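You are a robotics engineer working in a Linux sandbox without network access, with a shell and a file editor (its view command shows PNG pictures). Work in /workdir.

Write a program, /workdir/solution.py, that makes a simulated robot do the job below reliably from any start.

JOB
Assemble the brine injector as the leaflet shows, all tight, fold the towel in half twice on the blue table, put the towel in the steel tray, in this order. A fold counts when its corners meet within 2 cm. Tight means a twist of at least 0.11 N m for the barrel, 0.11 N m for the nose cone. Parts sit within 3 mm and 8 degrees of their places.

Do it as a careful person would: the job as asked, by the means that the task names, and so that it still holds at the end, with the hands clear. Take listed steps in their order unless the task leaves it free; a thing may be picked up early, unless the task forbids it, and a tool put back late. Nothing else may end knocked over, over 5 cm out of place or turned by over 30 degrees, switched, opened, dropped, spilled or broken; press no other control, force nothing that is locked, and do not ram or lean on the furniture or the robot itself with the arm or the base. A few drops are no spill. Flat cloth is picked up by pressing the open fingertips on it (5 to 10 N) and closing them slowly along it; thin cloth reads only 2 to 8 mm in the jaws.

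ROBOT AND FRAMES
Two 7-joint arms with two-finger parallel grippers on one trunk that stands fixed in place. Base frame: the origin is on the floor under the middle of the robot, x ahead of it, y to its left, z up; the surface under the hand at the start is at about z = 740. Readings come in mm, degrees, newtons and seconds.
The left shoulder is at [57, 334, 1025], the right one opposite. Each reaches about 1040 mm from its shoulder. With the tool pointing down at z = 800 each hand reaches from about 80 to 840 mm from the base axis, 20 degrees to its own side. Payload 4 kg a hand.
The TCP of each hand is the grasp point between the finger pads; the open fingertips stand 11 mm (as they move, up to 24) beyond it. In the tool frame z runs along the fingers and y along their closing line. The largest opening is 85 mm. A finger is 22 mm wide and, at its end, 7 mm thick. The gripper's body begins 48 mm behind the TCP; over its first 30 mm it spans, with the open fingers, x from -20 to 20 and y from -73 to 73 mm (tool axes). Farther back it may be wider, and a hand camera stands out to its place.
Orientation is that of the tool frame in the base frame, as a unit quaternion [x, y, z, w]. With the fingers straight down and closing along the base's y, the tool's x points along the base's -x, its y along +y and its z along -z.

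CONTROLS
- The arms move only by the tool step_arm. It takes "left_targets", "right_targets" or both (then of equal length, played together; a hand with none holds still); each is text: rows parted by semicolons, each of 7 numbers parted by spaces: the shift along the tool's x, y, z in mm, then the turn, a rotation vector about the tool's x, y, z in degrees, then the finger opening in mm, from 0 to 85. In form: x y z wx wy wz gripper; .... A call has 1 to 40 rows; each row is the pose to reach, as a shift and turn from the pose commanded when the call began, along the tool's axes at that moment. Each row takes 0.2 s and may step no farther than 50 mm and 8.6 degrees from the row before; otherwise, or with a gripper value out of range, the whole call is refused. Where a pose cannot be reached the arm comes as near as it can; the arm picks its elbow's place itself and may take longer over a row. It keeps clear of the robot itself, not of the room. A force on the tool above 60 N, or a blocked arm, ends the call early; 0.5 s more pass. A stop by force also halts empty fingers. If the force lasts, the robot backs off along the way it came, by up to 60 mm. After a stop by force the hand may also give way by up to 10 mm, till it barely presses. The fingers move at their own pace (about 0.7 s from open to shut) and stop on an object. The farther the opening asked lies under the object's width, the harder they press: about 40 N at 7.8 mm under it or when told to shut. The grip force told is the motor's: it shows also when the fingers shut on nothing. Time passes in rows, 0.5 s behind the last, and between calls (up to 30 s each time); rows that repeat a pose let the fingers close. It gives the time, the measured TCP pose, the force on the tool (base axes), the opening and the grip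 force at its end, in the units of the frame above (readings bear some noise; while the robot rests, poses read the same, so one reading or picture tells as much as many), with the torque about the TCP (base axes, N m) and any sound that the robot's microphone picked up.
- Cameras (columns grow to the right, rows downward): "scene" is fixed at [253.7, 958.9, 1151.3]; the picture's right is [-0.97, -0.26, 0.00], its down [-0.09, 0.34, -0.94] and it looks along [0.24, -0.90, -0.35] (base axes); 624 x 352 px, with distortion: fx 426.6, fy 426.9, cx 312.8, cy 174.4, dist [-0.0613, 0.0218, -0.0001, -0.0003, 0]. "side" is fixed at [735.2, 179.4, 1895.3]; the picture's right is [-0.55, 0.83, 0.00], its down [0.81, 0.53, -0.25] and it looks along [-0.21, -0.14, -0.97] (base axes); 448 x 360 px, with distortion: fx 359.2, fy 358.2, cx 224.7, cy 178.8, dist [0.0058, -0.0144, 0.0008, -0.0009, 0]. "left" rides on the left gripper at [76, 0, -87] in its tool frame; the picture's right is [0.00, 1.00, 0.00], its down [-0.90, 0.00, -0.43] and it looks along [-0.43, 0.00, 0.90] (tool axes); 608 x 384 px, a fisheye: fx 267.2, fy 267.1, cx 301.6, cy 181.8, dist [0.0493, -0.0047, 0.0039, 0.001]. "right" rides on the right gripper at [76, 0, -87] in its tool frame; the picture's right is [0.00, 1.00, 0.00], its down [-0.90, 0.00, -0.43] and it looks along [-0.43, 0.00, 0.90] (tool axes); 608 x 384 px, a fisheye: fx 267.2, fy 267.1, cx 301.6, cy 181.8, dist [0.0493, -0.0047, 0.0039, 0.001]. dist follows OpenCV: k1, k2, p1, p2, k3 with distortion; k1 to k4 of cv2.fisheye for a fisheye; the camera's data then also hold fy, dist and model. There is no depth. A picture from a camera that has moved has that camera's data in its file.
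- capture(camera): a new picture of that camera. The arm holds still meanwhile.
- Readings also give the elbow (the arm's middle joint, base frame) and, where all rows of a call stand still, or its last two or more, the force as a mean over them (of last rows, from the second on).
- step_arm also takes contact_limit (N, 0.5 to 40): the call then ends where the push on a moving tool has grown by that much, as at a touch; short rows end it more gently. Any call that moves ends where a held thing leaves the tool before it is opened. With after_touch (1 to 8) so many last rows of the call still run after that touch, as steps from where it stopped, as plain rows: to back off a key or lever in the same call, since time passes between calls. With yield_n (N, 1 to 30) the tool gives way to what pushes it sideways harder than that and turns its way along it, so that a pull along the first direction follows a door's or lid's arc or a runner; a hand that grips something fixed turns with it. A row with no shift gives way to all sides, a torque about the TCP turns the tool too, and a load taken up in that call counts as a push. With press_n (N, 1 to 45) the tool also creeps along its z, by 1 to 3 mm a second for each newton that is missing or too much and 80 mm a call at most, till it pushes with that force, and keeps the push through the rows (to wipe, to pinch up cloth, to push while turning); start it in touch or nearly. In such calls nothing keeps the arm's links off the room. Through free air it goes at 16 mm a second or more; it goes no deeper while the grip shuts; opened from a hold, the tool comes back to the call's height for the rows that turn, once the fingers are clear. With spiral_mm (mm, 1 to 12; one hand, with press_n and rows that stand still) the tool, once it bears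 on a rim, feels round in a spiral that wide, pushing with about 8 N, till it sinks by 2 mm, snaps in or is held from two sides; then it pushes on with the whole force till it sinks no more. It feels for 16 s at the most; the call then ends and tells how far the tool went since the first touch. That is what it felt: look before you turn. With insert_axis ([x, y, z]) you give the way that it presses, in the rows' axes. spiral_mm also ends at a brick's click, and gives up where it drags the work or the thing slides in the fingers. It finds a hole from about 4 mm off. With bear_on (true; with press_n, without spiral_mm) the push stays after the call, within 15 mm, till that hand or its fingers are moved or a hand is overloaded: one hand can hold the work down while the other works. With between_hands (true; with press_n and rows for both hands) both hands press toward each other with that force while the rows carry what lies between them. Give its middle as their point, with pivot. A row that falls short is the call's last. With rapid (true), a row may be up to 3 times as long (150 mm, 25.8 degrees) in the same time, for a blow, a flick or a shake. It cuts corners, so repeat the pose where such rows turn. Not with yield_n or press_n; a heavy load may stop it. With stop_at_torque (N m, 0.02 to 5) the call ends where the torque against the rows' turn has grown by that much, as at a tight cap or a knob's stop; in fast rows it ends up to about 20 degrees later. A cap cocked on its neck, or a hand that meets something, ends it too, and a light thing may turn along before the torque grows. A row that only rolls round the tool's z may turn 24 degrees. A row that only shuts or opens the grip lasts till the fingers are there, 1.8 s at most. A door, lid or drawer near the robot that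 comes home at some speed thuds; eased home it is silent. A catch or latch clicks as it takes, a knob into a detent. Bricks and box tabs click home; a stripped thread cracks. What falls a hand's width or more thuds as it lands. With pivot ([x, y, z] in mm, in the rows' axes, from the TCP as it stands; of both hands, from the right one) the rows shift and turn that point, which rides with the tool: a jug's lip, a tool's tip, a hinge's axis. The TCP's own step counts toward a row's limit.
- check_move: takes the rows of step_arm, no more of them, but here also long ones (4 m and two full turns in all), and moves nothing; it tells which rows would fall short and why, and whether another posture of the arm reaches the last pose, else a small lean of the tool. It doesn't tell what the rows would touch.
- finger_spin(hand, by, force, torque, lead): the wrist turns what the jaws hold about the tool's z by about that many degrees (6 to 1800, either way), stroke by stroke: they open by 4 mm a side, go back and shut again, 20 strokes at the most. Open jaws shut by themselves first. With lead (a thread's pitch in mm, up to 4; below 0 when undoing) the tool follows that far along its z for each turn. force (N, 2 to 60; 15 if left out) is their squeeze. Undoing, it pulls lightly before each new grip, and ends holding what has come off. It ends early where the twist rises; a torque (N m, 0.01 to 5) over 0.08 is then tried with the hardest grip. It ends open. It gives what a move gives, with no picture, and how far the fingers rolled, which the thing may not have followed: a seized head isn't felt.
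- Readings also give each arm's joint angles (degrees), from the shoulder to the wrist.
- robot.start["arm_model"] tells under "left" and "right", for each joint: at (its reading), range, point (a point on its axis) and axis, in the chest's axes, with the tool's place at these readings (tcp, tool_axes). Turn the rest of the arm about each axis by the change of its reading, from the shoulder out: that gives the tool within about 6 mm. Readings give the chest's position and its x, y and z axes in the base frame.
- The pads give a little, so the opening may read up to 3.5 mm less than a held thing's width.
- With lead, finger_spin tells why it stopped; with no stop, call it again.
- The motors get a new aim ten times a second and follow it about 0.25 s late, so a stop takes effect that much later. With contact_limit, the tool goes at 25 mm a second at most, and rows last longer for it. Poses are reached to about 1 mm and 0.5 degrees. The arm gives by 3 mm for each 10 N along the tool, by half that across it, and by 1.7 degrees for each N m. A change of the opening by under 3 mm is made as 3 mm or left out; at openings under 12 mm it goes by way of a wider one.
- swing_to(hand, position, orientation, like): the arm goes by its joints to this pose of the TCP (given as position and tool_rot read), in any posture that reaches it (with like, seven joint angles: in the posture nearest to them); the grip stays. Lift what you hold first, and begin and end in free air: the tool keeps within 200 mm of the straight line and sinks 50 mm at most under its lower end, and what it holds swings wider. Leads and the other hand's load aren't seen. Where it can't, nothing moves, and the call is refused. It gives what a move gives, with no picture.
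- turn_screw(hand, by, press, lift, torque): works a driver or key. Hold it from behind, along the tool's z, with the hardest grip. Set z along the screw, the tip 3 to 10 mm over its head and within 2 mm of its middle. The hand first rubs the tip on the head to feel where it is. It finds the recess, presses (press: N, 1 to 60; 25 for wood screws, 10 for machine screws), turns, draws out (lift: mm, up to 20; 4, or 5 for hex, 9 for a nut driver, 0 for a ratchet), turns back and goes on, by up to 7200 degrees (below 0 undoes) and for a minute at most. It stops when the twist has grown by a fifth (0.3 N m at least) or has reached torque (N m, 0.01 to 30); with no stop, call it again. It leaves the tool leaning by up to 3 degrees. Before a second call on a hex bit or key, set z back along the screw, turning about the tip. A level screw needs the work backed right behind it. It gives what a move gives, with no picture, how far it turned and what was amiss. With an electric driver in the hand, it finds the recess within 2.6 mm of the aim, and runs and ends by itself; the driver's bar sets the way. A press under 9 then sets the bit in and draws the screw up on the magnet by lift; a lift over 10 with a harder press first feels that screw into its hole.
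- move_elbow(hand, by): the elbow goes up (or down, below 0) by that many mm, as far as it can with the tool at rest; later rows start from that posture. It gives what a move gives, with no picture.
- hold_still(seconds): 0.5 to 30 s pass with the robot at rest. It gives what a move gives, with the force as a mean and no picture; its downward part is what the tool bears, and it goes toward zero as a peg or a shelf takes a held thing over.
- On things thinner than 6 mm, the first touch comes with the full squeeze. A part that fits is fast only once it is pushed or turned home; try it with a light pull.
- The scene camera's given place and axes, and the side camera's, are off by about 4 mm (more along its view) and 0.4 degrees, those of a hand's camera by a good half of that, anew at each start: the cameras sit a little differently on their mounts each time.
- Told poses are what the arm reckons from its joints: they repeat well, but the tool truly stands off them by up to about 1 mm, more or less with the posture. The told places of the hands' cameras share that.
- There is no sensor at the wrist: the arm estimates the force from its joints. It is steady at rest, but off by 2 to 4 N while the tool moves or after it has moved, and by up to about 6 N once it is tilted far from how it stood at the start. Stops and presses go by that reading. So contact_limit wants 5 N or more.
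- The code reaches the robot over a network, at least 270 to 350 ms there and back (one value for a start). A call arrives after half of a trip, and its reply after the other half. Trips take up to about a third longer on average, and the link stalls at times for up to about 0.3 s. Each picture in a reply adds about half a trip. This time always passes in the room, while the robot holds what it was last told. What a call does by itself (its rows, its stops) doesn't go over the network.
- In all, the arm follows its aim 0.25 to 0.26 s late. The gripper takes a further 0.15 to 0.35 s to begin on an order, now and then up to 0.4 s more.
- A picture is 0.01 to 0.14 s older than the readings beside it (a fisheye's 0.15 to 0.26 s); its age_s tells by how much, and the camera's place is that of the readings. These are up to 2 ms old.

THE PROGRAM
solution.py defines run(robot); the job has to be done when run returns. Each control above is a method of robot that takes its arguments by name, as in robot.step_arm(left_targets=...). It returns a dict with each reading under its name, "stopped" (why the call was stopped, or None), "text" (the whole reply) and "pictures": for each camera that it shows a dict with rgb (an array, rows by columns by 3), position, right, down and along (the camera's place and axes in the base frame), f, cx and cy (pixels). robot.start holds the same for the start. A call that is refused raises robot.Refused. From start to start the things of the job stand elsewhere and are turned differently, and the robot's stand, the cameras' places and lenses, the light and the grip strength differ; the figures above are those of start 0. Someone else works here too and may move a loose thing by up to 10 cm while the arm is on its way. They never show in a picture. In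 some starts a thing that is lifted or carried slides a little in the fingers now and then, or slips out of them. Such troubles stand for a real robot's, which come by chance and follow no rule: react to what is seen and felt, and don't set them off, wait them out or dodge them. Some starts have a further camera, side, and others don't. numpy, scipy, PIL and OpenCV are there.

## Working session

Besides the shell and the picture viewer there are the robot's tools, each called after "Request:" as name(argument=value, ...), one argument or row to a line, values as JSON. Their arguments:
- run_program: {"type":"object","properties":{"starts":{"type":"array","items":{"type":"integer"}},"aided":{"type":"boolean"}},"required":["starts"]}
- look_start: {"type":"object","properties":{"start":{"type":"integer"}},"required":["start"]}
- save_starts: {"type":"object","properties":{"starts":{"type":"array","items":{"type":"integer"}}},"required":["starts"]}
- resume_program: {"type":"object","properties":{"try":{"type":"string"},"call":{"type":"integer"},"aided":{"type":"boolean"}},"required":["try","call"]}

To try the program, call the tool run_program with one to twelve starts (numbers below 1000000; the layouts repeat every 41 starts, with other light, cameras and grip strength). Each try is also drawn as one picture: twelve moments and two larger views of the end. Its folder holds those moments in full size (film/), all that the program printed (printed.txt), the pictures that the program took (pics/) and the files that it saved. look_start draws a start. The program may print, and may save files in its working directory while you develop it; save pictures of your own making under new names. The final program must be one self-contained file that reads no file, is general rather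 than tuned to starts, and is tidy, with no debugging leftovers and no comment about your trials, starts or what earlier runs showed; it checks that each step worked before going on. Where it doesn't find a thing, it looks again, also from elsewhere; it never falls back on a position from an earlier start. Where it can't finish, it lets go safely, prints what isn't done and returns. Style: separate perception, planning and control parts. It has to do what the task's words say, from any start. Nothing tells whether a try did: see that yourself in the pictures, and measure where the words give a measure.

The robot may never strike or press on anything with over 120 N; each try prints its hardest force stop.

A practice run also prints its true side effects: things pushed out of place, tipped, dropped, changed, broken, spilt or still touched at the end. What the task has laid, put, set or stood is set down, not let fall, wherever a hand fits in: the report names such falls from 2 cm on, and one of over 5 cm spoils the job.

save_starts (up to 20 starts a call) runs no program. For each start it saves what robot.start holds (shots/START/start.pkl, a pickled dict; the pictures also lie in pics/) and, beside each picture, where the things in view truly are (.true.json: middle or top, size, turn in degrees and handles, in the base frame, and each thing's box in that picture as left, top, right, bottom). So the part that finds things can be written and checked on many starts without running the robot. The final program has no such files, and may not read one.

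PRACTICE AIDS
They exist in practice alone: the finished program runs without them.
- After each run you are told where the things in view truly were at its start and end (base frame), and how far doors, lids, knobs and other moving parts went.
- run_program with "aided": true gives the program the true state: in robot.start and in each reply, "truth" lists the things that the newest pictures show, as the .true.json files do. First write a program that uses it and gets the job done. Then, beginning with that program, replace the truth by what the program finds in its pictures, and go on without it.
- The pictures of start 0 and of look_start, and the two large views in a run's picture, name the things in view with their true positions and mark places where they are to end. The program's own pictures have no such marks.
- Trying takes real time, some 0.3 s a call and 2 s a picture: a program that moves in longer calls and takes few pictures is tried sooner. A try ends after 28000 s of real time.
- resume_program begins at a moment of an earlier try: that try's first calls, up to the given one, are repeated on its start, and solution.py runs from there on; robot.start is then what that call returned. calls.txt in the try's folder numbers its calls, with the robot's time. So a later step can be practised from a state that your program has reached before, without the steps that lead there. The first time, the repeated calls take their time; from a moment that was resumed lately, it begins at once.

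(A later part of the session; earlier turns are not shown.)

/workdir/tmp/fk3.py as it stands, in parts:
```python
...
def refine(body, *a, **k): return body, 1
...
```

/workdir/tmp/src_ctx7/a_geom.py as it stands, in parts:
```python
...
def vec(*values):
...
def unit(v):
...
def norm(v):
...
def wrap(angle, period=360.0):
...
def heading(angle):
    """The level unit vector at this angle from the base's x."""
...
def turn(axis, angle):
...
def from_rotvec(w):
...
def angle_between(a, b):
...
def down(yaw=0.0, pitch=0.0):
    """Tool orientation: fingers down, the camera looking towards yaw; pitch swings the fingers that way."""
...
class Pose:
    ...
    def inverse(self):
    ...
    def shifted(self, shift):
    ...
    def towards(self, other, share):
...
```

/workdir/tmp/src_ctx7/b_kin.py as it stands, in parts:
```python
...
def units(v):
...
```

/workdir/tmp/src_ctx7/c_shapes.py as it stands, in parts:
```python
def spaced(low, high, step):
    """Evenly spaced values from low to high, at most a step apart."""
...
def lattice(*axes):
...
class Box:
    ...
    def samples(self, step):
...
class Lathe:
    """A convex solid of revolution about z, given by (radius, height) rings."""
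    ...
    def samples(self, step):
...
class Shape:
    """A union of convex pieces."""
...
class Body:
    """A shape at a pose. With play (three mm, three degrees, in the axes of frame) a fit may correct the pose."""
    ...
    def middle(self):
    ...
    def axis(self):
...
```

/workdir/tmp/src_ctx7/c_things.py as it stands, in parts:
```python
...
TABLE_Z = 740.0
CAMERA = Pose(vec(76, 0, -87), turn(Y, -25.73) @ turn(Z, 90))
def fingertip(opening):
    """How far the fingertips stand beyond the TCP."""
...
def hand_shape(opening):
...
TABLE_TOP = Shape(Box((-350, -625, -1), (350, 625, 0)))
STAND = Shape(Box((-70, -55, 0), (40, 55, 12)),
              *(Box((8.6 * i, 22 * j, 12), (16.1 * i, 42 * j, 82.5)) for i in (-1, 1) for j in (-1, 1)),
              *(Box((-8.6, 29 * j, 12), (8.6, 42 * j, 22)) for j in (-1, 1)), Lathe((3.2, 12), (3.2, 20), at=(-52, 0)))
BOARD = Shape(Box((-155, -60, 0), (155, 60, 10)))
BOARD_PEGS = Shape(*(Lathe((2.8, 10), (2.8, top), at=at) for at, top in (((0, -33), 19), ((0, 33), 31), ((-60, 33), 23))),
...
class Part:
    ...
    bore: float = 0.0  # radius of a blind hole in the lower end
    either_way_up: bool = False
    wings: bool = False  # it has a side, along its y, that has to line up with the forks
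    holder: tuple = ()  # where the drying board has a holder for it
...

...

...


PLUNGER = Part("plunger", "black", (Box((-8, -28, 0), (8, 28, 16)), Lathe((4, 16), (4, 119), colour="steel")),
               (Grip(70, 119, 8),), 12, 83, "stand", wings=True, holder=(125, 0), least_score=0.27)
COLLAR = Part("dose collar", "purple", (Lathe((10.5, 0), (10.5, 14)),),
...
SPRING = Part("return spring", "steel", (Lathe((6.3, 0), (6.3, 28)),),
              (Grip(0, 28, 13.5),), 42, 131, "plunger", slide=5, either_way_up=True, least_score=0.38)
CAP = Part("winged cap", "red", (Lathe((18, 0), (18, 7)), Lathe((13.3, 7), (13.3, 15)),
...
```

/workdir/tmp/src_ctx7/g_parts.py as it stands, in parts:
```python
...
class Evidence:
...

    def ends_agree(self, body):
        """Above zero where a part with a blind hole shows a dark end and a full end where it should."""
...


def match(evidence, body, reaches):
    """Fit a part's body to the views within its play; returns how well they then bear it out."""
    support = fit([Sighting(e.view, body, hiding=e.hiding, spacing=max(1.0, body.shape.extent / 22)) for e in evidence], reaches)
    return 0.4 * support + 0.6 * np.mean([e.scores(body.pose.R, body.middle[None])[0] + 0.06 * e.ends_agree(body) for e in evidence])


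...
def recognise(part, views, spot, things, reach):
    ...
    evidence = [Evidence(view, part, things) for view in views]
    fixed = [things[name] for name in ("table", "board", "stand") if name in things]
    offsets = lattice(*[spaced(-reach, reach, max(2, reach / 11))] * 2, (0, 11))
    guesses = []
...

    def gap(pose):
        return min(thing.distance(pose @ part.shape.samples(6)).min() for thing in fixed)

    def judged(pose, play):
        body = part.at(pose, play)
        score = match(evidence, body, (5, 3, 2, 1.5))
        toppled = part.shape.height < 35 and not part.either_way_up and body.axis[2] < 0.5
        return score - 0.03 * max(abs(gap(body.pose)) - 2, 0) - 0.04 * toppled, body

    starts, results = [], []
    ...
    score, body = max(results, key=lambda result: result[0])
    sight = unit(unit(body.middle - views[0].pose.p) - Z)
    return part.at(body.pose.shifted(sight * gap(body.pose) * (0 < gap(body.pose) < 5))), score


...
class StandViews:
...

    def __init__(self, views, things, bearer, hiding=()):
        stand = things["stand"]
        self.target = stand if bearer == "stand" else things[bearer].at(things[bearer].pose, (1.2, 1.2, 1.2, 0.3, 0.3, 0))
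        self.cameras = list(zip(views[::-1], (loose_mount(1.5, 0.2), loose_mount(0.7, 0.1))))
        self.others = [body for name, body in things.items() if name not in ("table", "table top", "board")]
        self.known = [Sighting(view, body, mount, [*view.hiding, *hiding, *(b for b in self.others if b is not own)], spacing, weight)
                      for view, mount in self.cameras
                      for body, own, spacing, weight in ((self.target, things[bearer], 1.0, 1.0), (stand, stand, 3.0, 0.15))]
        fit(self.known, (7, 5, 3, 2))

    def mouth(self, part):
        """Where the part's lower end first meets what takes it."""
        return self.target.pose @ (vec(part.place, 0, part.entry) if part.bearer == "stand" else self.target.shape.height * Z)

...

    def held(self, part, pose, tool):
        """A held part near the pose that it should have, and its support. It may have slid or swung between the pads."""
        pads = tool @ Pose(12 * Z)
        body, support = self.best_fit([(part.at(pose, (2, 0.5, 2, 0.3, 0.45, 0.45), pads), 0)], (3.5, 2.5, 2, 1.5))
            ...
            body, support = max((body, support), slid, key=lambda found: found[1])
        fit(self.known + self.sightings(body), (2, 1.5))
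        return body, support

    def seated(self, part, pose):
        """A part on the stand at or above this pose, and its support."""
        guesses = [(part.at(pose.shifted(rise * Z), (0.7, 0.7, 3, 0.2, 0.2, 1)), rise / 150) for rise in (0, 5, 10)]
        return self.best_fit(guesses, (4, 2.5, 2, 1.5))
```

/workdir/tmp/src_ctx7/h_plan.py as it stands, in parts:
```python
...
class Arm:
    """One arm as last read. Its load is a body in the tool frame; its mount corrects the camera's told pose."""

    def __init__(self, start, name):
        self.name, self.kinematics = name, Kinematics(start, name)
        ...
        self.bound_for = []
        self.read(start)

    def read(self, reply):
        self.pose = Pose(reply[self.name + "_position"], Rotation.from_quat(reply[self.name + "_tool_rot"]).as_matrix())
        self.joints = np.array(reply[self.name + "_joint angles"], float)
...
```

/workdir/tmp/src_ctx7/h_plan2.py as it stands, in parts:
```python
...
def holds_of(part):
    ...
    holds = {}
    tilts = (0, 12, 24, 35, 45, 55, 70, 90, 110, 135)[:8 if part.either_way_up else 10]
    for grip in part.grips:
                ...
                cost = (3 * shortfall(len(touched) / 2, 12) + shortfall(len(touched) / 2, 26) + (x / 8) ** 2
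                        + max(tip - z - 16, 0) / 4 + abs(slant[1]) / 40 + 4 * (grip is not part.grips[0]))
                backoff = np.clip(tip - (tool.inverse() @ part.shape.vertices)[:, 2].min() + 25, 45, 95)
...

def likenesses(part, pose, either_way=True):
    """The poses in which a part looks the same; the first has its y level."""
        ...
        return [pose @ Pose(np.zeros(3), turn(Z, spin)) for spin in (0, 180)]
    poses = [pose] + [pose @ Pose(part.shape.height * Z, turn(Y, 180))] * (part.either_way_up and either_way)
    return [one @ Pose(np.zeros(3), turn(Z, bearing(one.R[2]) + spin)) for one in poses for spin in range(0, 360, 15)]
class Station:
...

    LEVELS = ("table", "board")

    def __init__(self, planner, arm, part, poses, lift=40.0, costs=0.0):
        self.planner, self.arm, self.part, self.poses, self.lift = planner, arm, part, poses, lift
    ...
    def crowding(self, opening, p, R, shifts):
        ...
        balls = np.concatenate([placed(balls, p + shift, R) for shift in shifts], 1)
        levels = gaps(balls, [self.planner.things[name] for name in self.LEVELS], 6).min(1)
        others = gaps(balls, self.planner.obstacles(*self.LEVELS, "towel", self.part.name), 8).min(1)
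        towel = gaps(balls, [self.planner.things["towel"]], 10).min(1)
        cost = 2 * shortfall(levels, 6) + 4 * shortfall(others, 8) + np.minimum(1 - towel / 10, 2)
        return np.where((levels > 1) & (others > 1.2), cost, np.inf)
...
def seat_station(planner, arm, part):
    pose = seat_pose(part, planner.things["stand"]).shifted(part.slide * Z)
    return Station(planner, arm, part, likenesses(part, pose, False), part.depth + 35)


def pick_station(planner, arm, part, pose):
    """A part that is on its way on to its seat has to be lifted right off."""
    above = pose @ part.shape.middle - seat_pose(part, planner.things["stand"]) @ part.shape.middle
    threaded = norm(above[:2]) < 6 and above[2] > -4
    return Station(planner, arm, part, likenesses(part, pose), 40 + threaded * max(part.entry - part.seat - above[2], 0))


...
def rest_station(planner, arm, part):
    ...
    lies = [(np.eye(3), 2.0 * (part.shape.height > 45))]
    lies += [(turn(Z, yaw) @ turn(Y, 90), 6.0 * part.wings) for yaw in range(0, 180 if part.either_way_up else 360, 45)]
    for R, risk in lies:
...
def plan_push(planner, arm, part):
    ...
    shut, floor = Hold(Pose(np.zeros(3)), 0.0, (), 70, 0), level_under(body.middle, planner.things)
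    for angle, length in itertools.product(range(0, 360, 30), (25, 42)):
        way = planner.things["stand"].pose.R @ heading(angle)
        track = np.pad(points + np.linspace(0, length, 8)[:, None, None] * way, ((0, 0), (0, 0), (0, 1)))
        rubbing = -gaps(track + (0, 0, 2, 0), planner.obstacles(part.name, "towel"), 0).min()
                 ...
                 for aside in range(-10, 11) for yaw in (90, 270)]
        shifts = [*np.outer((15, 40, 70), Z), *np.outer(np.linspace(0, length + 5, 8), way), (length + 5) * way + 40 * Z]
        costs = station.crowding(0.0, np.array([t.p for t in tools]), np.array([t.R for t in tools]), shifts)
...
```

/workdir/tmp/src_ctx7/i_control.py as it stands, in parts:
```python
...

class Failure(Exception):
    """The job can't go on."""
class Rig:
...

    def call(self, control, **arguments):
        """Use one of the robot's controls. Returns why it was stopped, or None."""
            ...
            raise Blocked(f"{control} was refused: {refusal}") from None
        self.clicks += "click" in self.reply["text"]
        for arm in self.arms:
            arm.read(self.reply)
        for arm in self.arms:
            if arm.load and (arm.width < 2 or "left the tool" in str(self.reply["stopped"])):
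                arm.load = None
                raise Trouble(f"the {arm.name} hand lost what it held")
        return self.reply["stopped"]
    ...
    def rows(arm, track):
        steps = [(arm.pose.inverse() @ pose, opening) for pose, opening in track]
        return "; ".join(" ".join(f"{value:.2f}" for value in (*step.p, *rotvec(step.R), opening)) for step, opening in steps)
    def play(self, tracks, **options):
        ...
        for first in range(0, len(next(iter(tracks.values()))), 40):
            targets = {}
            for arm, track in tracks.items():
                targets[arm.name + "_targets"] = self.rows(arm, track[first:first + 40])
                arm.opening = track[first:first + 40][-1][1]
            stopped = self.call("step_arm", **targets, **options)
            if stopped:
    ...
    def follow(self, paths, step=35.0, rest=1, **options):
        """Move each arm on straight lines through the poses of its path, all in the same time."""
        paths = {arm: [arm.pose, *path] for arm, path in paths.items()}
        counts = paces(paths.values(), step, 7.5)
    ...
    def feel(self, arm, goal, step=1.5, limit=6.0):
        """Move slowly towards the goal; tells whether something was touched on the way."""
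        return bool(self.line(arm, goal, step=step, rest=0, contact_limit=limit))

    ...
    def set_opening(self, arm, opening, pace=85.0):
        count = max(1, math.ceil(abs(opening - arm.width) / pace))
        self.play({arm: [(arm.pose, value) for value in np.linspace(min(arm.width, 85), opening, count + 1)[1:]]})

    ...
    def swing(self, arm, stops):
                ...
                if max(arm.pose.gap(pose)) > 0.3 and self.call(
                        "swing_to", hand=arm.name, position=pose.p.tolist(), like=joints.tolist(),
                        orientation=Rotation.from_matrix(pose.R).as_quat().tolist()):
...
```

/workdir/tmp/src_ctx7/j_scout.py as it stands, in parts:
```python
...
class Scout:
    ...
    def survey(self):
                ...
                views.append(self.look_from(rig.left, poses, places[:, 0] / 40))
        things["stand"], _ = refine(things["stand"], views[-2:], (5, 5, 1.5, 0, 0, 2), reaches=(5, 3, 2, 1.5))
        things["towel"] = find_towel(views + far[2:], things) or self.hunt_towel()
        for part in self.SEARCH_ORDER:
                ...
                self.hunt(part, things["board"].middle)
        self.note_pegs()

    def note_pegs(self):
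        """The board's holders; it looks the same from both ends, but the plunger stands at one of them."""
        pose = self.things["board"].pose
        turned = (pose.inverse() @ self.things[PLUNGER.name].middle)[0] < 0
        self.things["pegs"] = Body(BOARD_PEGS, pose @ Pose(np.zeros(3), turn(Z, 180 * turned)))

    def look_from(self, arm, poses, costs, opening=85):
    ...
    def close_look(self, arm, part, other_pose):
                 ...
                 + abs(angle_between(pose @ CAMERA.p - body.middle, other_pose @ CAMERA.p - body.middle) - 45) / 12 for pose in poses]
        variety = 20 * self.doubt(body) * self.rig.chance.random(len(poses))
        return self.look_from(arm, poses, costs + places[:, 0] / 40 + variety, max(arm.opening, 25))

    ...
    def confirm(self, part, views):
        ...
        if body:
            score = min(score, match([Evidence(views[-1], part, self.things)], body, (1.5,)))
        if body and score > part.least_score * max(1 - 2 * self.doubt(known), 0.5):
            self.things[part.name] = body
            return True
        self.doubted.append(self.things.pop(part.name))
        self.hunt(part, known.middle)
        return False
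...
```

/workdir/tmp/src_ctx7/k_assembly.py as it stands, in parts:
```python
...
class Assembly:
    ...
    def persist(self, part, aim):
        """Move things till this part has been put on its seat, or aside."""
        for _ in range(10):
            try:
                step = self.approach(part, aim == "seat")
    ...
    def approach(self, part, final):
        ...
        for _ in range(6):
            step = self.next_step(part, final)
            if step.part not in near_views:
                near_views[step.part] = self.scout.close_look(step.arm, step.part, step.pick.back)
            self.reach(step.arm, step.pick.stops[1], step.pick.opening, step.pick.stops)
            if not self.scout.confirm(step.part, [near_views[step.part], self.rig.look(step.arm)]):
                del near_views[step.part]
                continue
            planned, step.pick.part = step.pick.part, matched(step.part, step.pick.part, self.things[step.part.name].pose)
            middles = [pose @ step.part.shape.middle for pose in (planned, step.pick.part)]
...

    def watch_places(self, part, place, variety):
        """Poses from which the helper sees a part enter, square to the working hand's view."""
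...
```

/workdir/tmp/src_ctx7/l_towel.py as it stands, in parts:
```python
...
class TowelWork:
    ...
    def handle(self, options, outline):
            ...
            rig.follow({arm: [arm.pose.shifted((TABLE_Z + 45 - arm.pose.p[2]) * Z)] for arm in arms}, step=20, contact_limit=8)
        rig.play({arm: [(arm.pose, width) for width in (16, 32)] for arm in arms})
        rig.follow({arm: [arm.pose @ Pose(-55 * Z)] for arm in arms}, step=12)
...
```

```bash
cd /workdir && python - <<'E'
def sub(f,a,b,n=1):
    s=open(f).read(); assert s.count(a)>=1,(f,a); assert n==0 or s.count(a)==n,(f,a,s.count(a)); open(f,'w').write(s.replace(a,b))
# things
f='src/c_things.py'
sub(f,'''STAND = Shape(Box((-70, -55, 0), (40, 55, 12)),
              *(Box((8.6 * i, 22 * j, 12), (16.1 * i, 42 * j, 82.5)) for i in (-1, 1) for j in (-1, 1)),
              *(Box((-8.6, 29 * j, 12), (8.6, 42 * j, 22)) for j in (-1, 1)), Lathe((3.2, 12), (3.2, 20), at=(-52, 0)))
''','''PLATE = Shape(Box((-70, -55, 0), (40, 55, 12)))
FORKS = Shape(*(Box((8.6 * i, 22 * j, 12), (16.1 * i, 42 * j, 82.5)) for i in (-1, 1) for j in (-1, 1)),
              *(Box((-8.6, 29 * j, 12), (8.6, 42 * j, 22)) for j in (-1, 1)), Lathe((3.2, 12), (3.2, 20), at=(-52, 0)))
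STAND = Shape(*PLATE.pieces, *FORKS.pieces)
''')
sub(f,'''    either_way_up: bool = False
''','''    either_way_up: bool = False  # as far as can be seen
    ends_known: bool = False  # set once it has been felt which end of such a part is which
    probes: tuple = ()  # where to try it, along the stand's x and y, if it catches; others feel round in a spiral
''')
sub(f,'''12, 83, "stand", wings=True, holder=(125, 0), least_score=0.27)''','''12, 83, "stand", wings=True, holder=(125, 0), least_score=0.27,
               probes=tuple((0, side * shift) for shift in (0.9, 1.8, 2.7) for side in (-1, 1)))''')
sub(f,'''slide=5, either_way_up=True, least_score=0.38)''','''slide=5, either_way_up=True, least_score=0.38,
              probes=tuple(reach * heading(angle)[:2] for reach in (1.6, 3) for angle in (90, 270, 30, 210, 150, 330)))''')
# perception
f='src/g_parts.py'
s=open(f).read()
i=s.index('    def ends_agree(self, body):'); j=s.index('def match(')
s=s[:i].rstrip('\n')+'''


def ends_agree(part, body, view, hiding):
    """Above zero where a part with a blind hole shows a dark end and a full end where it should."""
    agreement = 0.0
    for end, side in ((0, -1), (body.shape.height, 1)):
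        spots = body.pose @ (end * Z + 0.45 * part.bore * Lathe.CIRCLE[::6])
        facing = side * body.axis @ unit(view.pose.p - spots[0])
        if part.bore and facing > 0.2 and not hidden(spots, view.pose.p, hiding).any():
            own = view.light[view.silhouette([body])]
            brightness = sample(view.light, view.project(spots[None])).mean() / np.percentile(own, 60) if len(own) else 0.7
            agreement += side * np.clip((brightness - 0.68) / 0.2, -1, 1) * min(facing / 0.6, 1) ** 2
    return agreement


def upended(part, pose):
    return pose @ Pose(part.shape.height * Z, turn(Y, 180))


'''+s[j:]
open(f,'w').write(s)
sub(f,'''    return 0.4 * support + 0.6 * np.mean([e.scores(body.pose.R, body.middle[None])[0] + 0.06 * e.ends_agree(body) for e in evidence])''',
'''    return 0.4 * support + np.mean([0.6 * e.scores(body.pose.R, body.middle[None])[0]
                                    + 0.12 * ends_agree(e.part, body, e.view, e.hiding) for e in evidence])''')
sub(f,'''    fixed = [things[name] for name in ("table", "board", "stand") if name in things]
''','''    props = [body for name, body in things.items() if name not in ("table top", "towel", "pegs", part.name)]
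''')
sub(f,'''    def gap(pose):
        return min(thing.distance(pose @ part.shape.samples(6)).min() for thing in fixed)

    def judged(pose, play):
        body = part.at(pose, play)
        score = match(evidence, body, (5, 3, 2, 1.5))
        toppled = part.shape.height < 35 and not part.either_way_up and body.axis[2] < 0.5
        return score - 0.03 * max(abs(gap(body.pose)) - 2, 0) - 0.04 * toppled, body
''','''    def footing(body):
        """How far a body is from what bears it, and whether it leans with nothing under its upper half."""
        points = body.pose @ part.shape.samples(6)
        heights = np.min([thing.distance(points) for thing in props], axis=0)
        feet = (points[heights < max(heights.min(), 0) + 3] - body.middle) @ unit(body.axis * [1, 1, 0])
        return heights.min(), abs(wrap(angle_between(body.axis, Z), 90)) > 14 and not feet.min() - 1 < 0 < feet.max() + 1

    def judged(pose, play):
        body = part.at(pose, play)
        score = match(evidence, body, (5, 3, 2, 1.5))
        gap, falling = footing(body)
        toppled = part.shape.height < 35 and not part.either_way_up and body.axis[2] < 0.5
        return score - 0.03 * max(abs(gap) - 2, 0) - 0.04 * toppled - 0.15 * falling, body
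''')
sub(f,'''    sight = unit(unit(body.middle - views[0].pose.p) - Z)
    return part.at(body.pose.shifted(sight * gap(body.pose) * (0 < gap(body.pose) < 5))), score''','''    sight, gap = unit(unit(body.middle - views[0].pose.p) - Z), footing(body)[0]
    return part.at(body.pose.shifted(sight * gap * (0 < gap < 5))), score''')
sub(f,'''    def __init__(self, views, things, bearer, hiding=()):
        stand = things["stand"]
        self.target = stand if bearer == "stand" else things[bearer].at(things[bearer].pose, (1.2, 1.2, 1.2, 0.3, 0.3, 0))
''','''    def __init__(self, views, things, part, pose):
        self.part, stand, bearer = part, things["stand"], things[part.bearer]
        self.target = stand if bearer is stand else bearer.at(bearer.pose, (0.6, 0.6, 0.8, 0.15, 0.15, 0))
        cover = Body(Shape(*(Box(piece.vertices.min(0) - 1.5, piece.vertices.max(0) + 1.5) for piece in part.pieces)), pose)
''')
sub(f,'''[*view.hiding, *hiding, *(b for b in self.others if b is not own)], spacing, weight)''','''[*view.hiding, cover, *(b for b in self.others if b is not own)], spacing, weight)''')
sub(f,'''((self.target, things[bearer], 1.0, 1.0), (stand''','''((self.target, bearer, 1.0, 1.0), (stand''')
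sub(f,'''        self.others = [body for name, body in things.items() if name not in ("table", "table top", "board")]''','''        self.others = [body for name, body in things.items() if name not in ("table", "table top", "board", part.name)]''')
sub(f,'''    def mouth(self, part):
        """Where the part's lower end first meets what takes it."""
        return''','''    def mouth(self):
        """Where the part's lower end first meets what takes it."""
        part = self.part
        return''')
sub(f,'''    def held(self, part, pose, tool):
        """A held part near the pose that it should have, and its support. It may have slid or swung between the pads."""
        pads = tool @ Pose(12 * Z)''','''    def held(self, pose, tool):
        """The held part near the pose that it should have, and its support. It may have slid or swung between the pads."""
        part, pads = self.part, tool @ Pose(12 * Z)''')
sub(f,'''        fit(self.known + self.sightings(body), (2, 1.5))
        return body, support

    def seated(self, part, pose):
        """A part on the stand at or above this pose, and its support."""
        guesses = [(part.at(''','''        fit(self.known + self.sightings(body), (2, 1.5))
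        wrong_way = sum(ends_agree(part, body, view, view.hiding) for view, _ in self.cameras) < -0.6
        return part.at(upended(part, body.pose)) if wrong_way else body, support

    def seated(self, pose):
        """The part on the stand at or above this pose, and its support."""
        guesses = [(self.part.at(''')
# planning
f='src/h_plan2.py'
sub(f,'''(0, 12, 24, 35, 45, 55, 70, 90, 110, 135)[:8 if part.either_way_up else 10]''','''(0, 12, 24, 35, 45, 55, 70, 90, 110, 135)[:8 if part in (COLLAR, SPRING) else 10]''')
sub(f,'''                        + max(tip - z - 16, 0) / 4 + abs(slant[1]) / 40 + 4 * (grip is not part.grips[0]))''','''                        + 8 * shortfall(tip - local[np.abs(local[:, 0]) < 10, 2].min(), 6) + max(tip - z - 16, 0) / 4
                        + abs(slant[1]) / 40 + 4 * (grip is not part.grips[0]))''')
sub(f,'''def likenesses(part, pose, either_way=True):''','''def presses_of(part):
    """The lowest edge of the shut fingers on a part's top. The needle goes between them, and they bear on its hub."""
    width, top = (7.0, 19.5) if part is NEEDLE else (0.0, part.shape.height)
    slants = [(down(0, tilt), tilt) for tilt in (0, 12, -12, 24, -24, 35, -35, 55, -55)]
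    return [Hold(Pose(top * Z - R @ vec(-11 * np.sign(R[2, 0]), 0, fingertip(width)), R), width, (0, tilt), 45, abs(tilt) / 12)
            for R, tilt in slants]


def likenesses(part, pose, either_way=True):''')
sub(f,'''    poses = [pose] + [pose @ Pose(part.shape.height * Z, turn(Y, 180))] * (part.either_way_up and either_way)''','''    poses = [pose] + [upended(part, pose)] * (part.either_way_up and either_way and not part.ends_known)''')
sub(f,'''    LEVELS = ("table", "board")

''','')
sub(f,'''        levels = gaps(balls, [self.planner.things[name] for name in self.LEVELS], 6).min(1)
        others = gaps(balls, self.planner.obstacles(*self.LEVELS, "towel", self.part.name), 8).min(1)
        towel = gaps(balls, [self.planner.things["towel"]], 10).min(1)
''','''        things = self.planner.things
        plate, forks = (Body(shape, things["stand"].pose) for shape in (PLATE, FORKS))
        levels = gaps(balls, [things["table"], things["board"], plate], 6).min(1)
        others = gaps(balls, [forks, *self.planner.obstacles("table", "board", "stand", "towel", self.part.name)], 8).min(1)
        towel = gaps(balls, [things["towel"]], 10).min(1)
''')
sub(f,'''    pose = seat_pose(part, planner.things["stand"]).shifted(part.slide * Z)
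    return Station(planner, arm, part, likenesses(part, pose, False), part.depth + 35)


def pick_station(planner, arm, part, pose):
    """A part that is on its way on to its seat has to be lifted right off."""
    above = pose @ part.shape.middle - seat_pose(part, planner.things["stand"]) @ part.shape.middle
    threaded = norm(above[:2]) < 6 and above[2] > -4
    return Station(planner, arm, part, likenesses(part, pose), 40 + threaded * max(part.entry - part.seat - above[2], 0))
''','''    """The hand had best not look along the same line as its helper."""
    poses = likenesses(part, seat_pose(part, planner.things["stand"]).shifted(part.slide * Z), False)
    return Station(planner, arm, part, poses, part.depth + 35, [0.8 * pose.R[1, 0] ** 2 for pose in poses])


def threaded_by(part, pose, stand):
    """How far a part has got on to what takes it."""
    above = pose @ part.shape.middle - seat_pose(part, stand) @ part.shape.middle
    return max(part.entry - part.seat - above[2], 0) if norm(above[:2]) < 6 and above[2] > -4 else 0


def pick_station(planner, arm, part, pose):
    return Station(planner, arm, part, likenesses(part, pose), 40 + threaded_by(part, pose, planner.things["stand"]))


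def plan_press(planner, arm, part, pose):
    """The access to a part that is to be pressed home from above, or None."""
    accesses, _ = plan_transfer(presses_of(part), [Station(planner, arm, part, likenesses(part, pose), 55)])
    return accesses and accesses[0]
''')
sub(f,'''for yaw in range(0, 180 if part.either_way_up else 360, 45)]''','''for yaw in range(0, 180 if part in (COLLAR, SPRING) else 360, 45)]''')
sub(f,'''itertools.product(range(0, 360, 30), (25, 42)):''','''itertools.product(range(0, 360, 30), (25, 42, 65, 90)):''')
sub(f,'''np.linspace(0, length, 8)[:, None, None]''','''spaced(0, length, 6)[:, None, None]''')
sub(f,'''*np.outer(np.linspace(0, length + 5, 8), way)''','''*np.outer(spaced(0, length + 5, 7), way)''')
f='src/h_plan.py'
sub(f,'''    """One arm as last read. Its load is a body in the tool frame; its mount corrects the camera's told pose."""''',
'''    """One arm as last read. Its load is a body in the tool frame; its mount corrects the camera's told pose.

    Rows count from its aim: the pose that it was sent to, in part corrected by where it got."""''')
sub(f,'''        self.read(start)

''','''        self.read(start)
        self.aim = self.pose

''')
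# control
f='src/i_control.py'
sub(f,'''class Failure(Exception):''','''class Slip(Trouble):
    """What a hand held has left it."""


class Failure(Exception):''')
sub(f,'''        self.clicks += "click" in self.reply["text"]
        for arm in self.arms:
            arm.read(self.reply)
''','''        self.clicks += bool(re.search("heard:.*(click|snap)", self.reply["text"]))
        for arm in self.arms:
            arm.read(self.reply)
            aim = goals[arm].towards(arm.pose, 0.4) if arm in goals else arm.aim
            arm.aim = arm.pose if self.reply["stopped"] or max(aim.gap(arm.pose)) > 1.2 else aim
''')
sub(f,'''def call(self, control, **arguments):''','''def call(self, control, goals=(), **arguments):''')
sub(f,'''raise Trouble(f"the {arm.name} hand lost what it held")''','''raise Slip(f"the {arm.name} hand lost what it held")''')
sub(f,'''steps = [(arm.pose.inverse() @ pose, opening)''','''steps = [(arm.aim.inverse() @ pose, opening)''')
sub(f,'''            targets = {}
            for arm, track in tracks.items():
                targets[arm.name + "_targets"] = self.rows(arm, track[first:first + 40])
                arm.opening = track[first:first + 40][-1][1]
            stopped = self.call("step_arm", **targets, **options)''','''            targets, goals = {}, {}
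            for arm, track in tracks.items():
                targets[arm.name + "_targets"] = self.rows(arm, track[first:first + 40])
                goals[arm], arm.opening = track[first:first + 40][-1]
            stopped = self.call("step_arm", goals, **targets, **options)''')
sub(f,'''paths = {arm: [arm.pose, *path] for arm, path in paths.items()}''','''paths = {arm: [arm.aim, *path] for arm, path in paths.items()}''')
sub(f,'''        return bool(self.line(arm, goal, step=step, rest=0, contact_limit=limit))''','''        return bool(self.line(arm, goal, step=step, rest=0, contact_limit=limit)) or norm(goal.p - arm.pose.p) > 2.5''')
sub(f,'''self.play({arm: [(arm.pose, value) for value''','''self.play({arm: [(arm.aim, value) for value''')
sub(f,'''"swing_to", hand=arm.name,''','''"swing_to", {arm: pose}, hand=arm.name,''')
sub('src/l_towel.py','[(arm.pose, width) for width in (16, 32)]','[(arm.aim, width) for width in (16, 32)]')
# scout
f='src/j_scout.py'
sub(f,'''        things["stand"], _ = refine(things["stand"], views[-2:], (5, 5, 1.5, 0, 0, 2), reaches=(5, 3, 2, 1.5))
''','''        stand, _ = refine(things["stand"], views[-2:], (5, 5, 1.5, 0, 0, 2), reaches=(5, 3, 2, 1.5))
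        things["stand"] = stand.at(stand.pose.shifted((TABLE_Z - stand.pose.p[2]) * Z))
''')
sub(f,'''        self.note_pegs()

    def note_pegs(self):
        """The board's holders; it looks the same from both ends, but the plunger stands at one of them."""
        pose = self.things["board"].pose
        turned = (pose.inverse() @ self.things[PLUNGER.name].middle)[0] < 0
        self.things["pegs"] = Body(BOARD_PEGS, pose @ Pose(np.zeros(3), turn(Z, 180 * turned)))
''','''        self.note_pegs(things[PLUNGER.name].middle - things["board"].middle)

    def note_pegs(self, way):
        """The board's holders; it looks the same from both ends, but the plunger's lies this way."""
        pose = self.things["board"].pose
        self.things["pegs"] = Body(BOARD_PEGS, pose @ Pose(np.zeros(3), turn(Z, 180 * (pose.R[:, 0] @ way < 0))))

    def mind_board(self, view):
        """Look for the board anew if this view shows the bare table where it was."""
        pixels = view.project(self.things["board"].pose @ frame_points((-145, -50), (145, 50), 10, 12)[None])
        bare = sample(view.likeness("blue"), pixels)[(sample(np.float32(view.open_to_view), pixels) > 0.9) & view.shows(pixels)]
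        if (bare > 0.7).sum() > max(4, len(bare) / 5):
            with contextlib.suppress(Failure):
                self.find_again("board", find_board)
                self.note_pegs(self.things["pegs"].pose.R[:, 0])
            return False
        return True
''')
sub(f,'''        variety = 20 * self.doubt(body) * self.rig.chance.random(len(poses))
        return self.look_from(arm, poses, costs + places[:, 0] / 40 + variety, max(arm.opening, 25))''','''        facing = np.abs(units(np.array([pose @ CAMERA.p for pose in poses]) - body.middle) @ body.axis)
        costs += places[:, 0] / 40 + 20 * self.doubt(body) * self.rig.chance.random(len(poses))
        return self.look_from(arm, poses, costs + 12 * (part.bore > 0) * shortfall(facing, 0.9), max(arm.opening, 25))''')
sub(f,'''            score = min(score, match([Evidence(views[-1], part, self.things)], body, (1.5,)))
        if body and score > part.least_score * max(1 - 2 * self.doubt(known), 0.5):
            self.things[part.name] = body
            return True
        self.doubted.append(self.things.pop(part.name))
''','''            score = min(score, 1.3 * match([Evidence(views[-1], part, self.things)], body, (1.5,)))
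        if body and score > part.least_score * max(1 - 2 * self.doubt(known), 0.5):
            self.things[part.name] = part.at(matched(part, known.pose, body.pose))
            return self.mind_board(views[-1])
        self.doubted.append(self.things.pop(part.name))
        self.mind_board(views[-1])
''')
E
cat > /tmp/new_tail.py <<'E'
    def watch_places(self, part, place, variety):
        """Poses from which the helper sees a part enter, as square to the working hand's view as can be."""
        held = place.part.shifted((part.depth + self.HOVER) * Z)
        tool = held @ place.hold.tool
        places = lattice((235, 275, 320), range(-165, -14, 15), (-85, -72, -60, -45))
        poses = [viewpoint(held.p, distance, down(*angles), 15) for distance, *angles in places]
        points = held.p + np.concatenate([5 * Lathe.CIRCLE[::12] + level * Z for level in (-18, -9, 0, 5)])
        screens = [Body(hand_shape(place.hold.width), tool), self.things["stand"], self.things["leaflet"]]
        own = unit((tool @ CAMERA.p - held.p) * [1, 1, 0])
        costs = [8 * unseen(points, pose, screens) + 5 * (unit((pose.p - held.p) * [1, 1, 0]) @ own) ** 2 for pose in poses]
        return poses, costs + places @ vec(1 / 50, 0, 1 / 30) + variety * self.rig.chance.random(len(poses))

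    def stand_views(self, part, pose):
        return StandViews([self.rig.look(arm) for arm in self.rig.arms], self.things, part, pose)

    def fit(self, part, place):
        """Put the held part on its seat and make it fast."""
        rig, hand, clicks = self.rig, self.hand, self.rig.clicks
        for attempt in range(4):
            rig.lead(hand, place.stops[2:], 0, self.watch_places(part, place, attempt), place.stops)
            seat = seat_pose(part, self.things["stand"])
            with contextlib.suppress(Slip):
                mouth = self.line_up(part, place)
                if mouth is None:
                    place = self.access_now(hand, place.hold, seat_station(rig.planner, hand, part))
                    if place is None:
                        raise Trouble(f"the {part.name} has slid too far in the fingers")
                    continue
                seat = mouth.shifted((part.seat - part.entry) * Z)
                if not self.insert(part, mouth):
                    continue
                if part.joint == "push":
                    self.press(clicks)
            break
        else:
            raise Trouble(f"the {part.name} does not go on")
        slipped = hand.load is None
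        self.release(hand, place)
        if part.joint == "loose" or (slipped and rig.clicks == clicks):
            self.check(part, seat)
        if part.joint == "screw":
            self.screw(part, seat)
        if part.joint == "push" and rig.clicks == clicks:
            self.press_down(part, seat, clicks)
        if part.joint != "loose":
            body, support = self.stand_views(part, seat).seated(seat)
            self.things[part.name] = part.at(body.pose if support > 0.3 else seat)

    def bring(self, pose, step, limit=6.0):
        """Move the held part to a pose; tells whether something was touched on the way."""
        return self.rig.feel(self.hand, pose @ self.hand.load.pose.inverse(), step, limit)

    def held_pose(self):
        return self.hand.pose @ self.hand.load.pose

    def line_up(self, part, place):
        """Bring the held part close over what takes it. Returns the pose in which it enters, or None if it has slid."""
        hand, mouth = self.hand, place.part.shifted(part.depth * Z)
        for _ in range(3):
            if self.bring(mouth.shifted(self.HOVER * Z), 5, 8):
                self.rig.line(hand, hand.pose.shifted(self.HOVER * Z))
            seen = self.stand_views(part, self.held_pose())
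            held, support = seen.held(self.held_pose(), hand.pose)
            if support < 0.27:
                raise Trouble(f"the {part.name} is not to be seen in the fingers")
            hand.load, mouth = part.at(hand.pose.inverse() @ held.pose), Pose(seen.mouth(), mouth.R)
            if max(place.hold.tool.gap(hand.load.pose.inverse())) > 5:
                return None
            if norm((mouth.p - held.pose.p)[:2]) < 2.5 and mouth.gap(held.pose)[1] < 2.5:
                break
        return mouth

    def insert(self, part, mouth):
        """Lower the held part through its mouth on to its seat; tells whether it got there. If not, it is lifted out."""
        home = mouth.p[2] - part.depth + (9 if part.slide else 4.5)
        legs = [(5.5, 1.5), (2.5, 1.5), (-5, 1), (17 - part.depth, 4), (-part.depth - 10 * (not part.slide), 1.2)]
        while legs and mouth:
            goal, step = mouth.shifted(legs[0][0] * Z), legs[0][1]
            if goal.p[2] > self.held_pose().p[2] - 1 or not self.bring(goal, step, 5.5 + step / 2):
                del legs[0]
            elif self.held_pose().p[2] < home:
                break
            else:
                rim, mouth = mouth, self.feel_for_way(part, mouth)
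        if self.held_pose().p[2] < home:
            return True
        self.rig.line(self.hand, self.hand.pose.shifted(((mouth or rim).p[2] + self.HOVER - self.held_pose().p[2]) * Z), step=5)
        return False

    def feel_for_way(self, part, mouth):
        """Get the held part past where it has caught. Returns the mouth as it was felt, or None."""
        rig, hand, caught = self.rig, self.hand, self.held_pose().p[2]
        if not part.probes:
            rig.play({hand: [(hand.aim, 0)] * 2}, press_n=8, spiral_mm=3.5, insert_axis=(-hand.pose.R[2]).tolist())
            return Pose(vec(*self.held_pose().p[:2], mouth.p[2]), mouth.R) if self.held_pose().p[2] < caught - 2 else None
        for probe in part.probes:
            tried = mouth.shifted(self.things["stand"].pose.R @ vec(*probe, 0))
            tool = tried.shifted((caught - mouth.p[2]) * Z) @ hand.load.pose.inverse()
            rig.line(hand, hand.aim.shifted(2.5 * Z), tool.shifted(2.5 * Z), step=3, rest=0)
            rig.feel(hand, tool.shifted(-7 * Z), 1.2)
            if self.held_pose().p[2] < caught - 3.5:
                return tried
        return None

    def press(self, clicks):
        """Press down ever harder till a click is heard, or the hand sinks without one."""
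        start = self.hand.pose.p[2]
        for stroke in (10, 4, 4, 4, 3):
            if self.rig.clicks > clicks or self.hand.pose.p[2] < start - 6:
                return
            self.rig.line(self.hand, self.hand.aim.shifted(-stroke * Z), step=1.2, rest=0, contact_limit=30)

    def press_down(self, part, seat, clicks):
        """Press a part home with the fingertips on it."""
        self.things[part.name] = part.at(seat)
        access = plan_press(self.rig.planner, self.hand, part, seat)
        if access:
            self.reach(self.hand, access.stops[2], access.hold.width, access.stops)
            self.rig.creep(self.hand, access.tool.shifted(-8 * Z), 18)
            self.press(clicks)
            self.rig.line(self.hand, access.over, step=8)
            self.rig.line(self.hand, access.over)
        if self.rig.clicks == clicks:
            self.check(part, seat)
            print(f"The {part.name} is on its seat, but it did not click")

    def screw(self, part, seat):
        """Take a part that sits on its thread from above, and turn it till it is tight."""
        rig, hand = self.rig, self.hand
        self.things[part.name] = part.at(seat.shifted(2 * Z))
        access, turned = plan_spin(rig.planner, hand, part, self.things[part.name].pose), 0.0
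        if access is None:
            raise Failure(f"the hand can't get over the {part.name}")
        rolls = [(access.tool @ Pose(np.zeros(3), turn(Z, roll)), access.joints[0]) for roll in range(0, 360, 45)]
        rig.lead(hand, access.stops[1:2], access.opening, self.watch_places(part, access, 0), rolls, stay=True)
        rig.creep(hand, access.tool)
        for _ in range(7):
            rolled, stopped = self.spin(max(900 - turned, 90), self.TORQUE)
            turned += rolled
            if stopped and turned < 300:
                self.spin(-turned - 120, 0.5)
                turned = 0.0
            elif rolled < 20 if stopped else turned > 860:
                break
        rig.line(hand, hand.pose.shifted(access.hold.backoff * Z).turned(from_rotvec(access.lean)), step=10)
        if not stopped or not turned:
            if part.either_way_up:
                part.ends_known, self.things[part.name] = True, part.at(upended(part, seat))
            raise Trouble(f"the thread of the {part.name} does not take")

    def spin(self, angle, torque):
        """Turn what lies between the fingers. Returns by how much, and whether the twist rose to this torque."""
        stopped = self.rig.call("finger_spin", hand=self.hand.name, by=angle, force=20, torque=torque, lead=math.copysign(self.LEAD, angle))
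        self.hand.opening, self.hand.aim = min(self.hand.width, 85), self.hand.pose
        return float(re.search(r"fingers rolled: -?([\d.]+)", self.rig.reply["text"])[1]), "twist" in str(stopped)

    def check(self, part, seat):
        """See that a part lies on its seat; in doubt, look again from nearer by."""
        self.things[part.name] = part.at(seat)
        for closer in (False, True):
            views = [self.scout.close_look(self.hand, part, self.hand.pose) if closer else self.rig.look(self.hand)]
            body, support = StandViews(views + [self.rig.look(self.helper)], self.things, part, seat).seated(seat)
            if support > 0.33 and body.pose.p[2] < seat.p[2] + (3 if part.joint == "loose" else 5):
                self.things[part.name] = part.at(body.pose)
                return
        self.things[part.name] = part.at(body.pose)
        if support <= 0.33:
            del self.things[part.name]
        raise Trouble(f"the {part.name} is not on its seat")
E
python - <<'E'
f='/workdir/src/k_assembly.py'
s=open(f).read(); i=s.index('    def watch_places(')
s=s[:i]+open('/tmp/new_tail.py').read()
s=s.replace("for _ in range(10):\n            try:","for _ in range(14):\n            try:")
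a='''            step = self.next_step(part, final)
            if step.part not in near_views:
                near_views[step.part] = self.scout.close_look(step.arm, step.part, step.pick.back)
            self.reach(step.arm, step.pick.stops[1], step.pick.opening, step.pick.stops)
'''
b='''            step = self.next_step(part, final)
            threaded = threaded_by(step.part, step.pick.part, self.things["stand"]) > 5
            if step.part not in near_views and not threaded:
                near_views[step.part] = self.scout.close_look(step.arm, step.part, step.pick.back)
            self.reach(step.arm, step.pick.stops[1], step.pick.opening, step.pick.stops)
            if threaded:
                return step
'''
assert a in s; s=s.replace(a,b); open(f,'w').write(s)
E
cd /workdir; tools/build.sh; cat tools/fake.py | head -120; cat tmp/fk2.py tmp/fk3.py
```

```text
2892 solution.py
"""Kinematic stand-in for the robot: catches coding errors before a real try."""
import sys,pickle,json,glob,os,copy,time
import numpy as np
from scipy.spatial.transform import Rotation
sys.path.insert(0,'/workdir/tools')
from truth import truth
class Refused(Exception): pass
class Fake:
    Refused=Refused; grip=2.5; spins=0
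    def __init__(self,s,G):
        self.G=G; self.start=pickle.load(open(f'/workdir/shots/{s}/start.pkl','rb')); self.start['truth']=list(truth(s).values())
        self.r={k:v for k,v in self.start.items() if k not in('pictures','truth')}; self.r['stopped']=None; self.r['text']=''
        self.K={n:G['Kinematics'](self.start,n) for n in('left','right')}
    def pose(self,n): return self.G['Pose'](self.r[n+'_position'],Rotation.from_quat(self.r[n+'_tool_rot']).as_matrix())
    def swing_to(self,hand,position,orientation,like):
        self.r=dict(self.r); self.r['t']+=1.3+np.abs(np.array(like)-self.r[hand+'_joint angles']).max()/20
        self.r[hand+'_position']=position; self.r[hand+'_tool_rot']=orientation; self.r[hand+'_joint angles']=like; return self.r
    def step_arm(self,**kw):
        self.r=dict(self.r)
        for n in('left','right'):
            if n+'_targets' in kw:
                rows=np.array([[float(x) for x in r.split()] for r in kw[n+'_targets'].split(';')]); assert len(rows)<=40
                Ps=[self.G['Pose'](np.zeros(3))]+[self.G['Pose'](r[:3],self.G['from_rotvec'](r[3:6])) for r in rows]
                g=np.max([a.gap(b) for a,b in zip(Ps,Ps[1:])],axis=0)
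                if g[0]>50 or g[1]>8.6: print('FAKE: row too long',g); raise Refused('row')
                for r_ in Ps[1:-1]:
                    q,c=self.K[n].postures([self.pose(n)@r_]); c=c[0]+np.abs(q[0]-self.r[n+'_joint angles']).max(-1)/3
                    if np.isfinite(c.min()): self.r[n+'_joint angles']=q[0,c.argmin()].tolist()
                P=self.pose(n)@self.G['Pose'](rows[-1,:3],self.G['from_rotvec'](rows[-1,3:6]))
                self.r[n+'_position']=P.p.tolist(); self.r[n+'_tool_rot']=Rotation.from_matrix(P.R).as_quat().tolist(); self.r[n+'_gripper_width']=max(rows[-1,6],self.grip if n=='left' else 2.5)
                q,c=self.K[n].postures([P]); c=c[0]+np.abs(q[0]-self.r[n+'_joint angles']).max(-1)/3
                if np.isinf(c.min()): print('FAKE: out of reach',n,P.p)
                else: self.r[n+'_joint angles']=q[0,c.argmin()].tolist()
        self.r['t']+=1.0+0.2*len(rows); return self.r
    def check_move(self,**kw): return {'text':'every row is in reach','stopped':None}
    def hold_still(self,**kw): return self.r
    def finger_spin(self,**kw):
        self.spins+=1; r=dict(self.r); r['t']+=65 if self.spins%2 else 5; self.r=dict(r); r.update({'stopped':'twist','text':'fingers rolled: %d'%(690 if self.spins%2 else 2)}); return r
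    def capture(self,camera):
        pic=dict(self.start['pictures'][camera]); G=self.G
        if camera in('left','right'):
            C=self.pose(camera)@G['CAMERA']; pic.update(position=C.p,right=C.R[:,0],down=C.R[:,1],along=C.R[:,2])
            if 'render' in G: pic['rgb']=G['render'](pic,self)
        return {'pictures':{camera:pic},'stopped':None,'text':''}
if __name__=='__main__':
    d='/workdir/tmp/fake/'+sys.argv[1]; os.makedirs(d,exist_ok=True); os.chdir(d)
    for s in sys.argv[1:]:
        for f in glob.glob('*.pkl'): os.remove(f)
        G={}; exec(compile(open('/workdir/solution.py').read(),'solution.py','exec'),G); t=time.time()
        F=Fake(int(s),G); G['SEED']=int(s); G['run'](F); print(s,'sim %.0f cpu %.1f'%(F.r['t'],time.time()-t),'swings',open('log.txt').read().count('swing_to'),[l.strip() for l in open('log.txt') if l.startswith('PRINT') or ('Error' in l or 'Failure' in l or 'Trouble' in l) and 'raise' not in l],flush=True)
CLOTH={}
def render(pic,F):
    if not CLOTH: return pic["rgb"]
    v=View(pic); px=np.stack(np.meshgrid(np.arange(608),np.arange(384)),-1); P=v.on_level(px,742); q=CLOTH['pose'].inverse()@P; L,W=CLOTH['size']
    im=np.zeros((384,608,3))+v.table_colour; white=v.table_colour/TABLE_BLUE*0.85
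    inside=(np.abs(q[...,0])<L/2)&(np.abs(q[...,1])<W/2)
    if CLOTH['cut']: inside&=(q[...,0]+q[...,1]<CLOTH['cut'])
    st=(np.abs((q[...,:2]+(L/2,W/2))%37.5-18.75)<4).any(-1)
    im[inside]=white; im[inside&st]=white*(0.85,0.3,0.3)
    return np.clip(im,0,255).astype(np.uint8)
_h=TowelWork.handle
def _handle(self,options,outline):
    n=self.folds
    r=_h(self,options,outline)
    if r:
        size=[(300,300),(150,300),(150,150)][n+r.folding]
        CLOTH.update(pose=on_table(*self.spot[:2],bearing(self.spine)),size=size,cut=0)
    return r
TowelWork.handle=_handle
def opening_scene(robot):
    robot = Spy(robot); rig = robot.rig = Rig(robot); T=TRUTH; th=rig.things; t = np.array(T['blue table']['top'])
    [rig.view(a, robot.start['pictures'][a.name]) for a in rig.arms]
    th['table top'] = Body(TABLE_TOP, Pose(t)); th['stand'] = Body(STAND, Pose(t + [-50, 245, 0]), colour='white')
    th['tray']=Body(TRAY,on_table(*T['tray'].get('top',T['tray'].get('centre'))[:2],T['tray']['yaw']))
    l=T.get('leaflet',{'yaw':-90,'centre':t+[150,80,0]}); R=turn(Z,wrap(l['yaw']+90,180)); th['leaflet']=Body(LEAFLET,Pose(vec(*l['centre'][:2],740)-R@vec(96,0,0),R@LEAFLET_LEAN))
    rig.things['injector'] = Body(Shape(Lathe((22, 70), (22, 240)), Box((-8, -40, 70), (8, 40, 85)), Lathe((8, 12), (8, 52), at=(-52, 0))), rig.things['stand'].pose)
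    CLOTH.update(pose=on_table(*T['towel']['centre'][:2],37*SEED),size=(220,220),cut=(-10,-120)[SEED%2])
    th['towel']=Body(Shape(Box((-130,-130,0),(130,130,70))),on_table(*T['towel']['centre'][:2]))
    return robot,rig
exec(open('/workdir/tmp/fk2.py').read().split('def opening_scene')[0])
def pickle_dump(*a): pass
pickle = type('P', (), {'dump': staticmethod(pickle_dump)})
def find_furniture(views):
    T = TRUTH; t = np.array(T['blue table']['top']); b = T['drying board']
    l = T.get('leaflet', {'yaw': -90, 'centre': t + [150, 80, 0]}); R = turn(Z, wrap(l['yaw'] + 90, 180))
    th = {'table top': Body(TABLE_TOP, Pose(t)), 'stand': Body(STAND, Pose(t + [-50, 245, 0]), colour='white'), 'board': Body(BOARD, on_table(*b['centre'][:2], b['yaw'] + 90)),
          'tray': Body(TRAY, on_table(*T['tray'].get('top', T['tray'].get('centre'))[:2], T['tray']['yaw'])), 'leaflet': Body(LEAFLET, Pose(vec(*l['centre'][:2], 740) - R @ vec(96, 0, 0), R @ LEAFLET_LEAN))}
    CLOTH.update(pose=on_table(*T['towel']['centre'][:2], 37 * SEED), size=(220, 220), cut=(-10, -120)[SEED % 2]); CLOTH['tray'] = th['tray']
    return {n: (b, 1) for n, b in th.items()}
def find_tray(views): return CLOTH['tray'], 1
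def camera_mount(*a): return Pose(np.zeros(3))
def refine(body, *a, **k): return body, 1
def find_towel(*a): return heap_round(np.array(TRUTH['towel']['centre']) + 95 * Lathe.CIRCLE, 55)
def search(part, *a): return true_body(part.name), 0.9
def recognise(part, views, spot, things, reach): return things[part.name], 0.9
class Evidence:
    def __init__(self, view, part, things): self.part = part
def match(*a): return 0.9
class StandViews:
    known = []
    def __init__(self, views, things, bearer, hiding=()): self.things = things
    def mouth(self, part): return self.things['stand'].pose @ vec(part.place, 0, part.entry)
    def held(self, part, pose, tool): return part.at(pose), 0.9
    def seated(self, part, pose): return part.at(pose), 0.9
_take, _bring, _release, _press = Assembly.take, Assembly.bring, Assembly.release, Assembly.press_home
def take(self, step): self.rig.robot.robot.grip = step.pick.hold.width; self.part = step.part; return _take(self, step)
def release(self, arm, access): _release(self, arm, access); self.rig.robot.robot.grip = 2.5
def bring(self, pose, step, limit=6):
    low = TABLE_Z + self.part.seat + 1 - pose.p[2]
    _bring(self, pose.shifted(max(low, 0) * Z), step, limit); return low > 0
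def press_home(self, part, clicks): self.rig.clicks += 1
Assembly.take, Assembly.bring, Assembly.release, Assembly.press_home = take, bring, release, press_home
```

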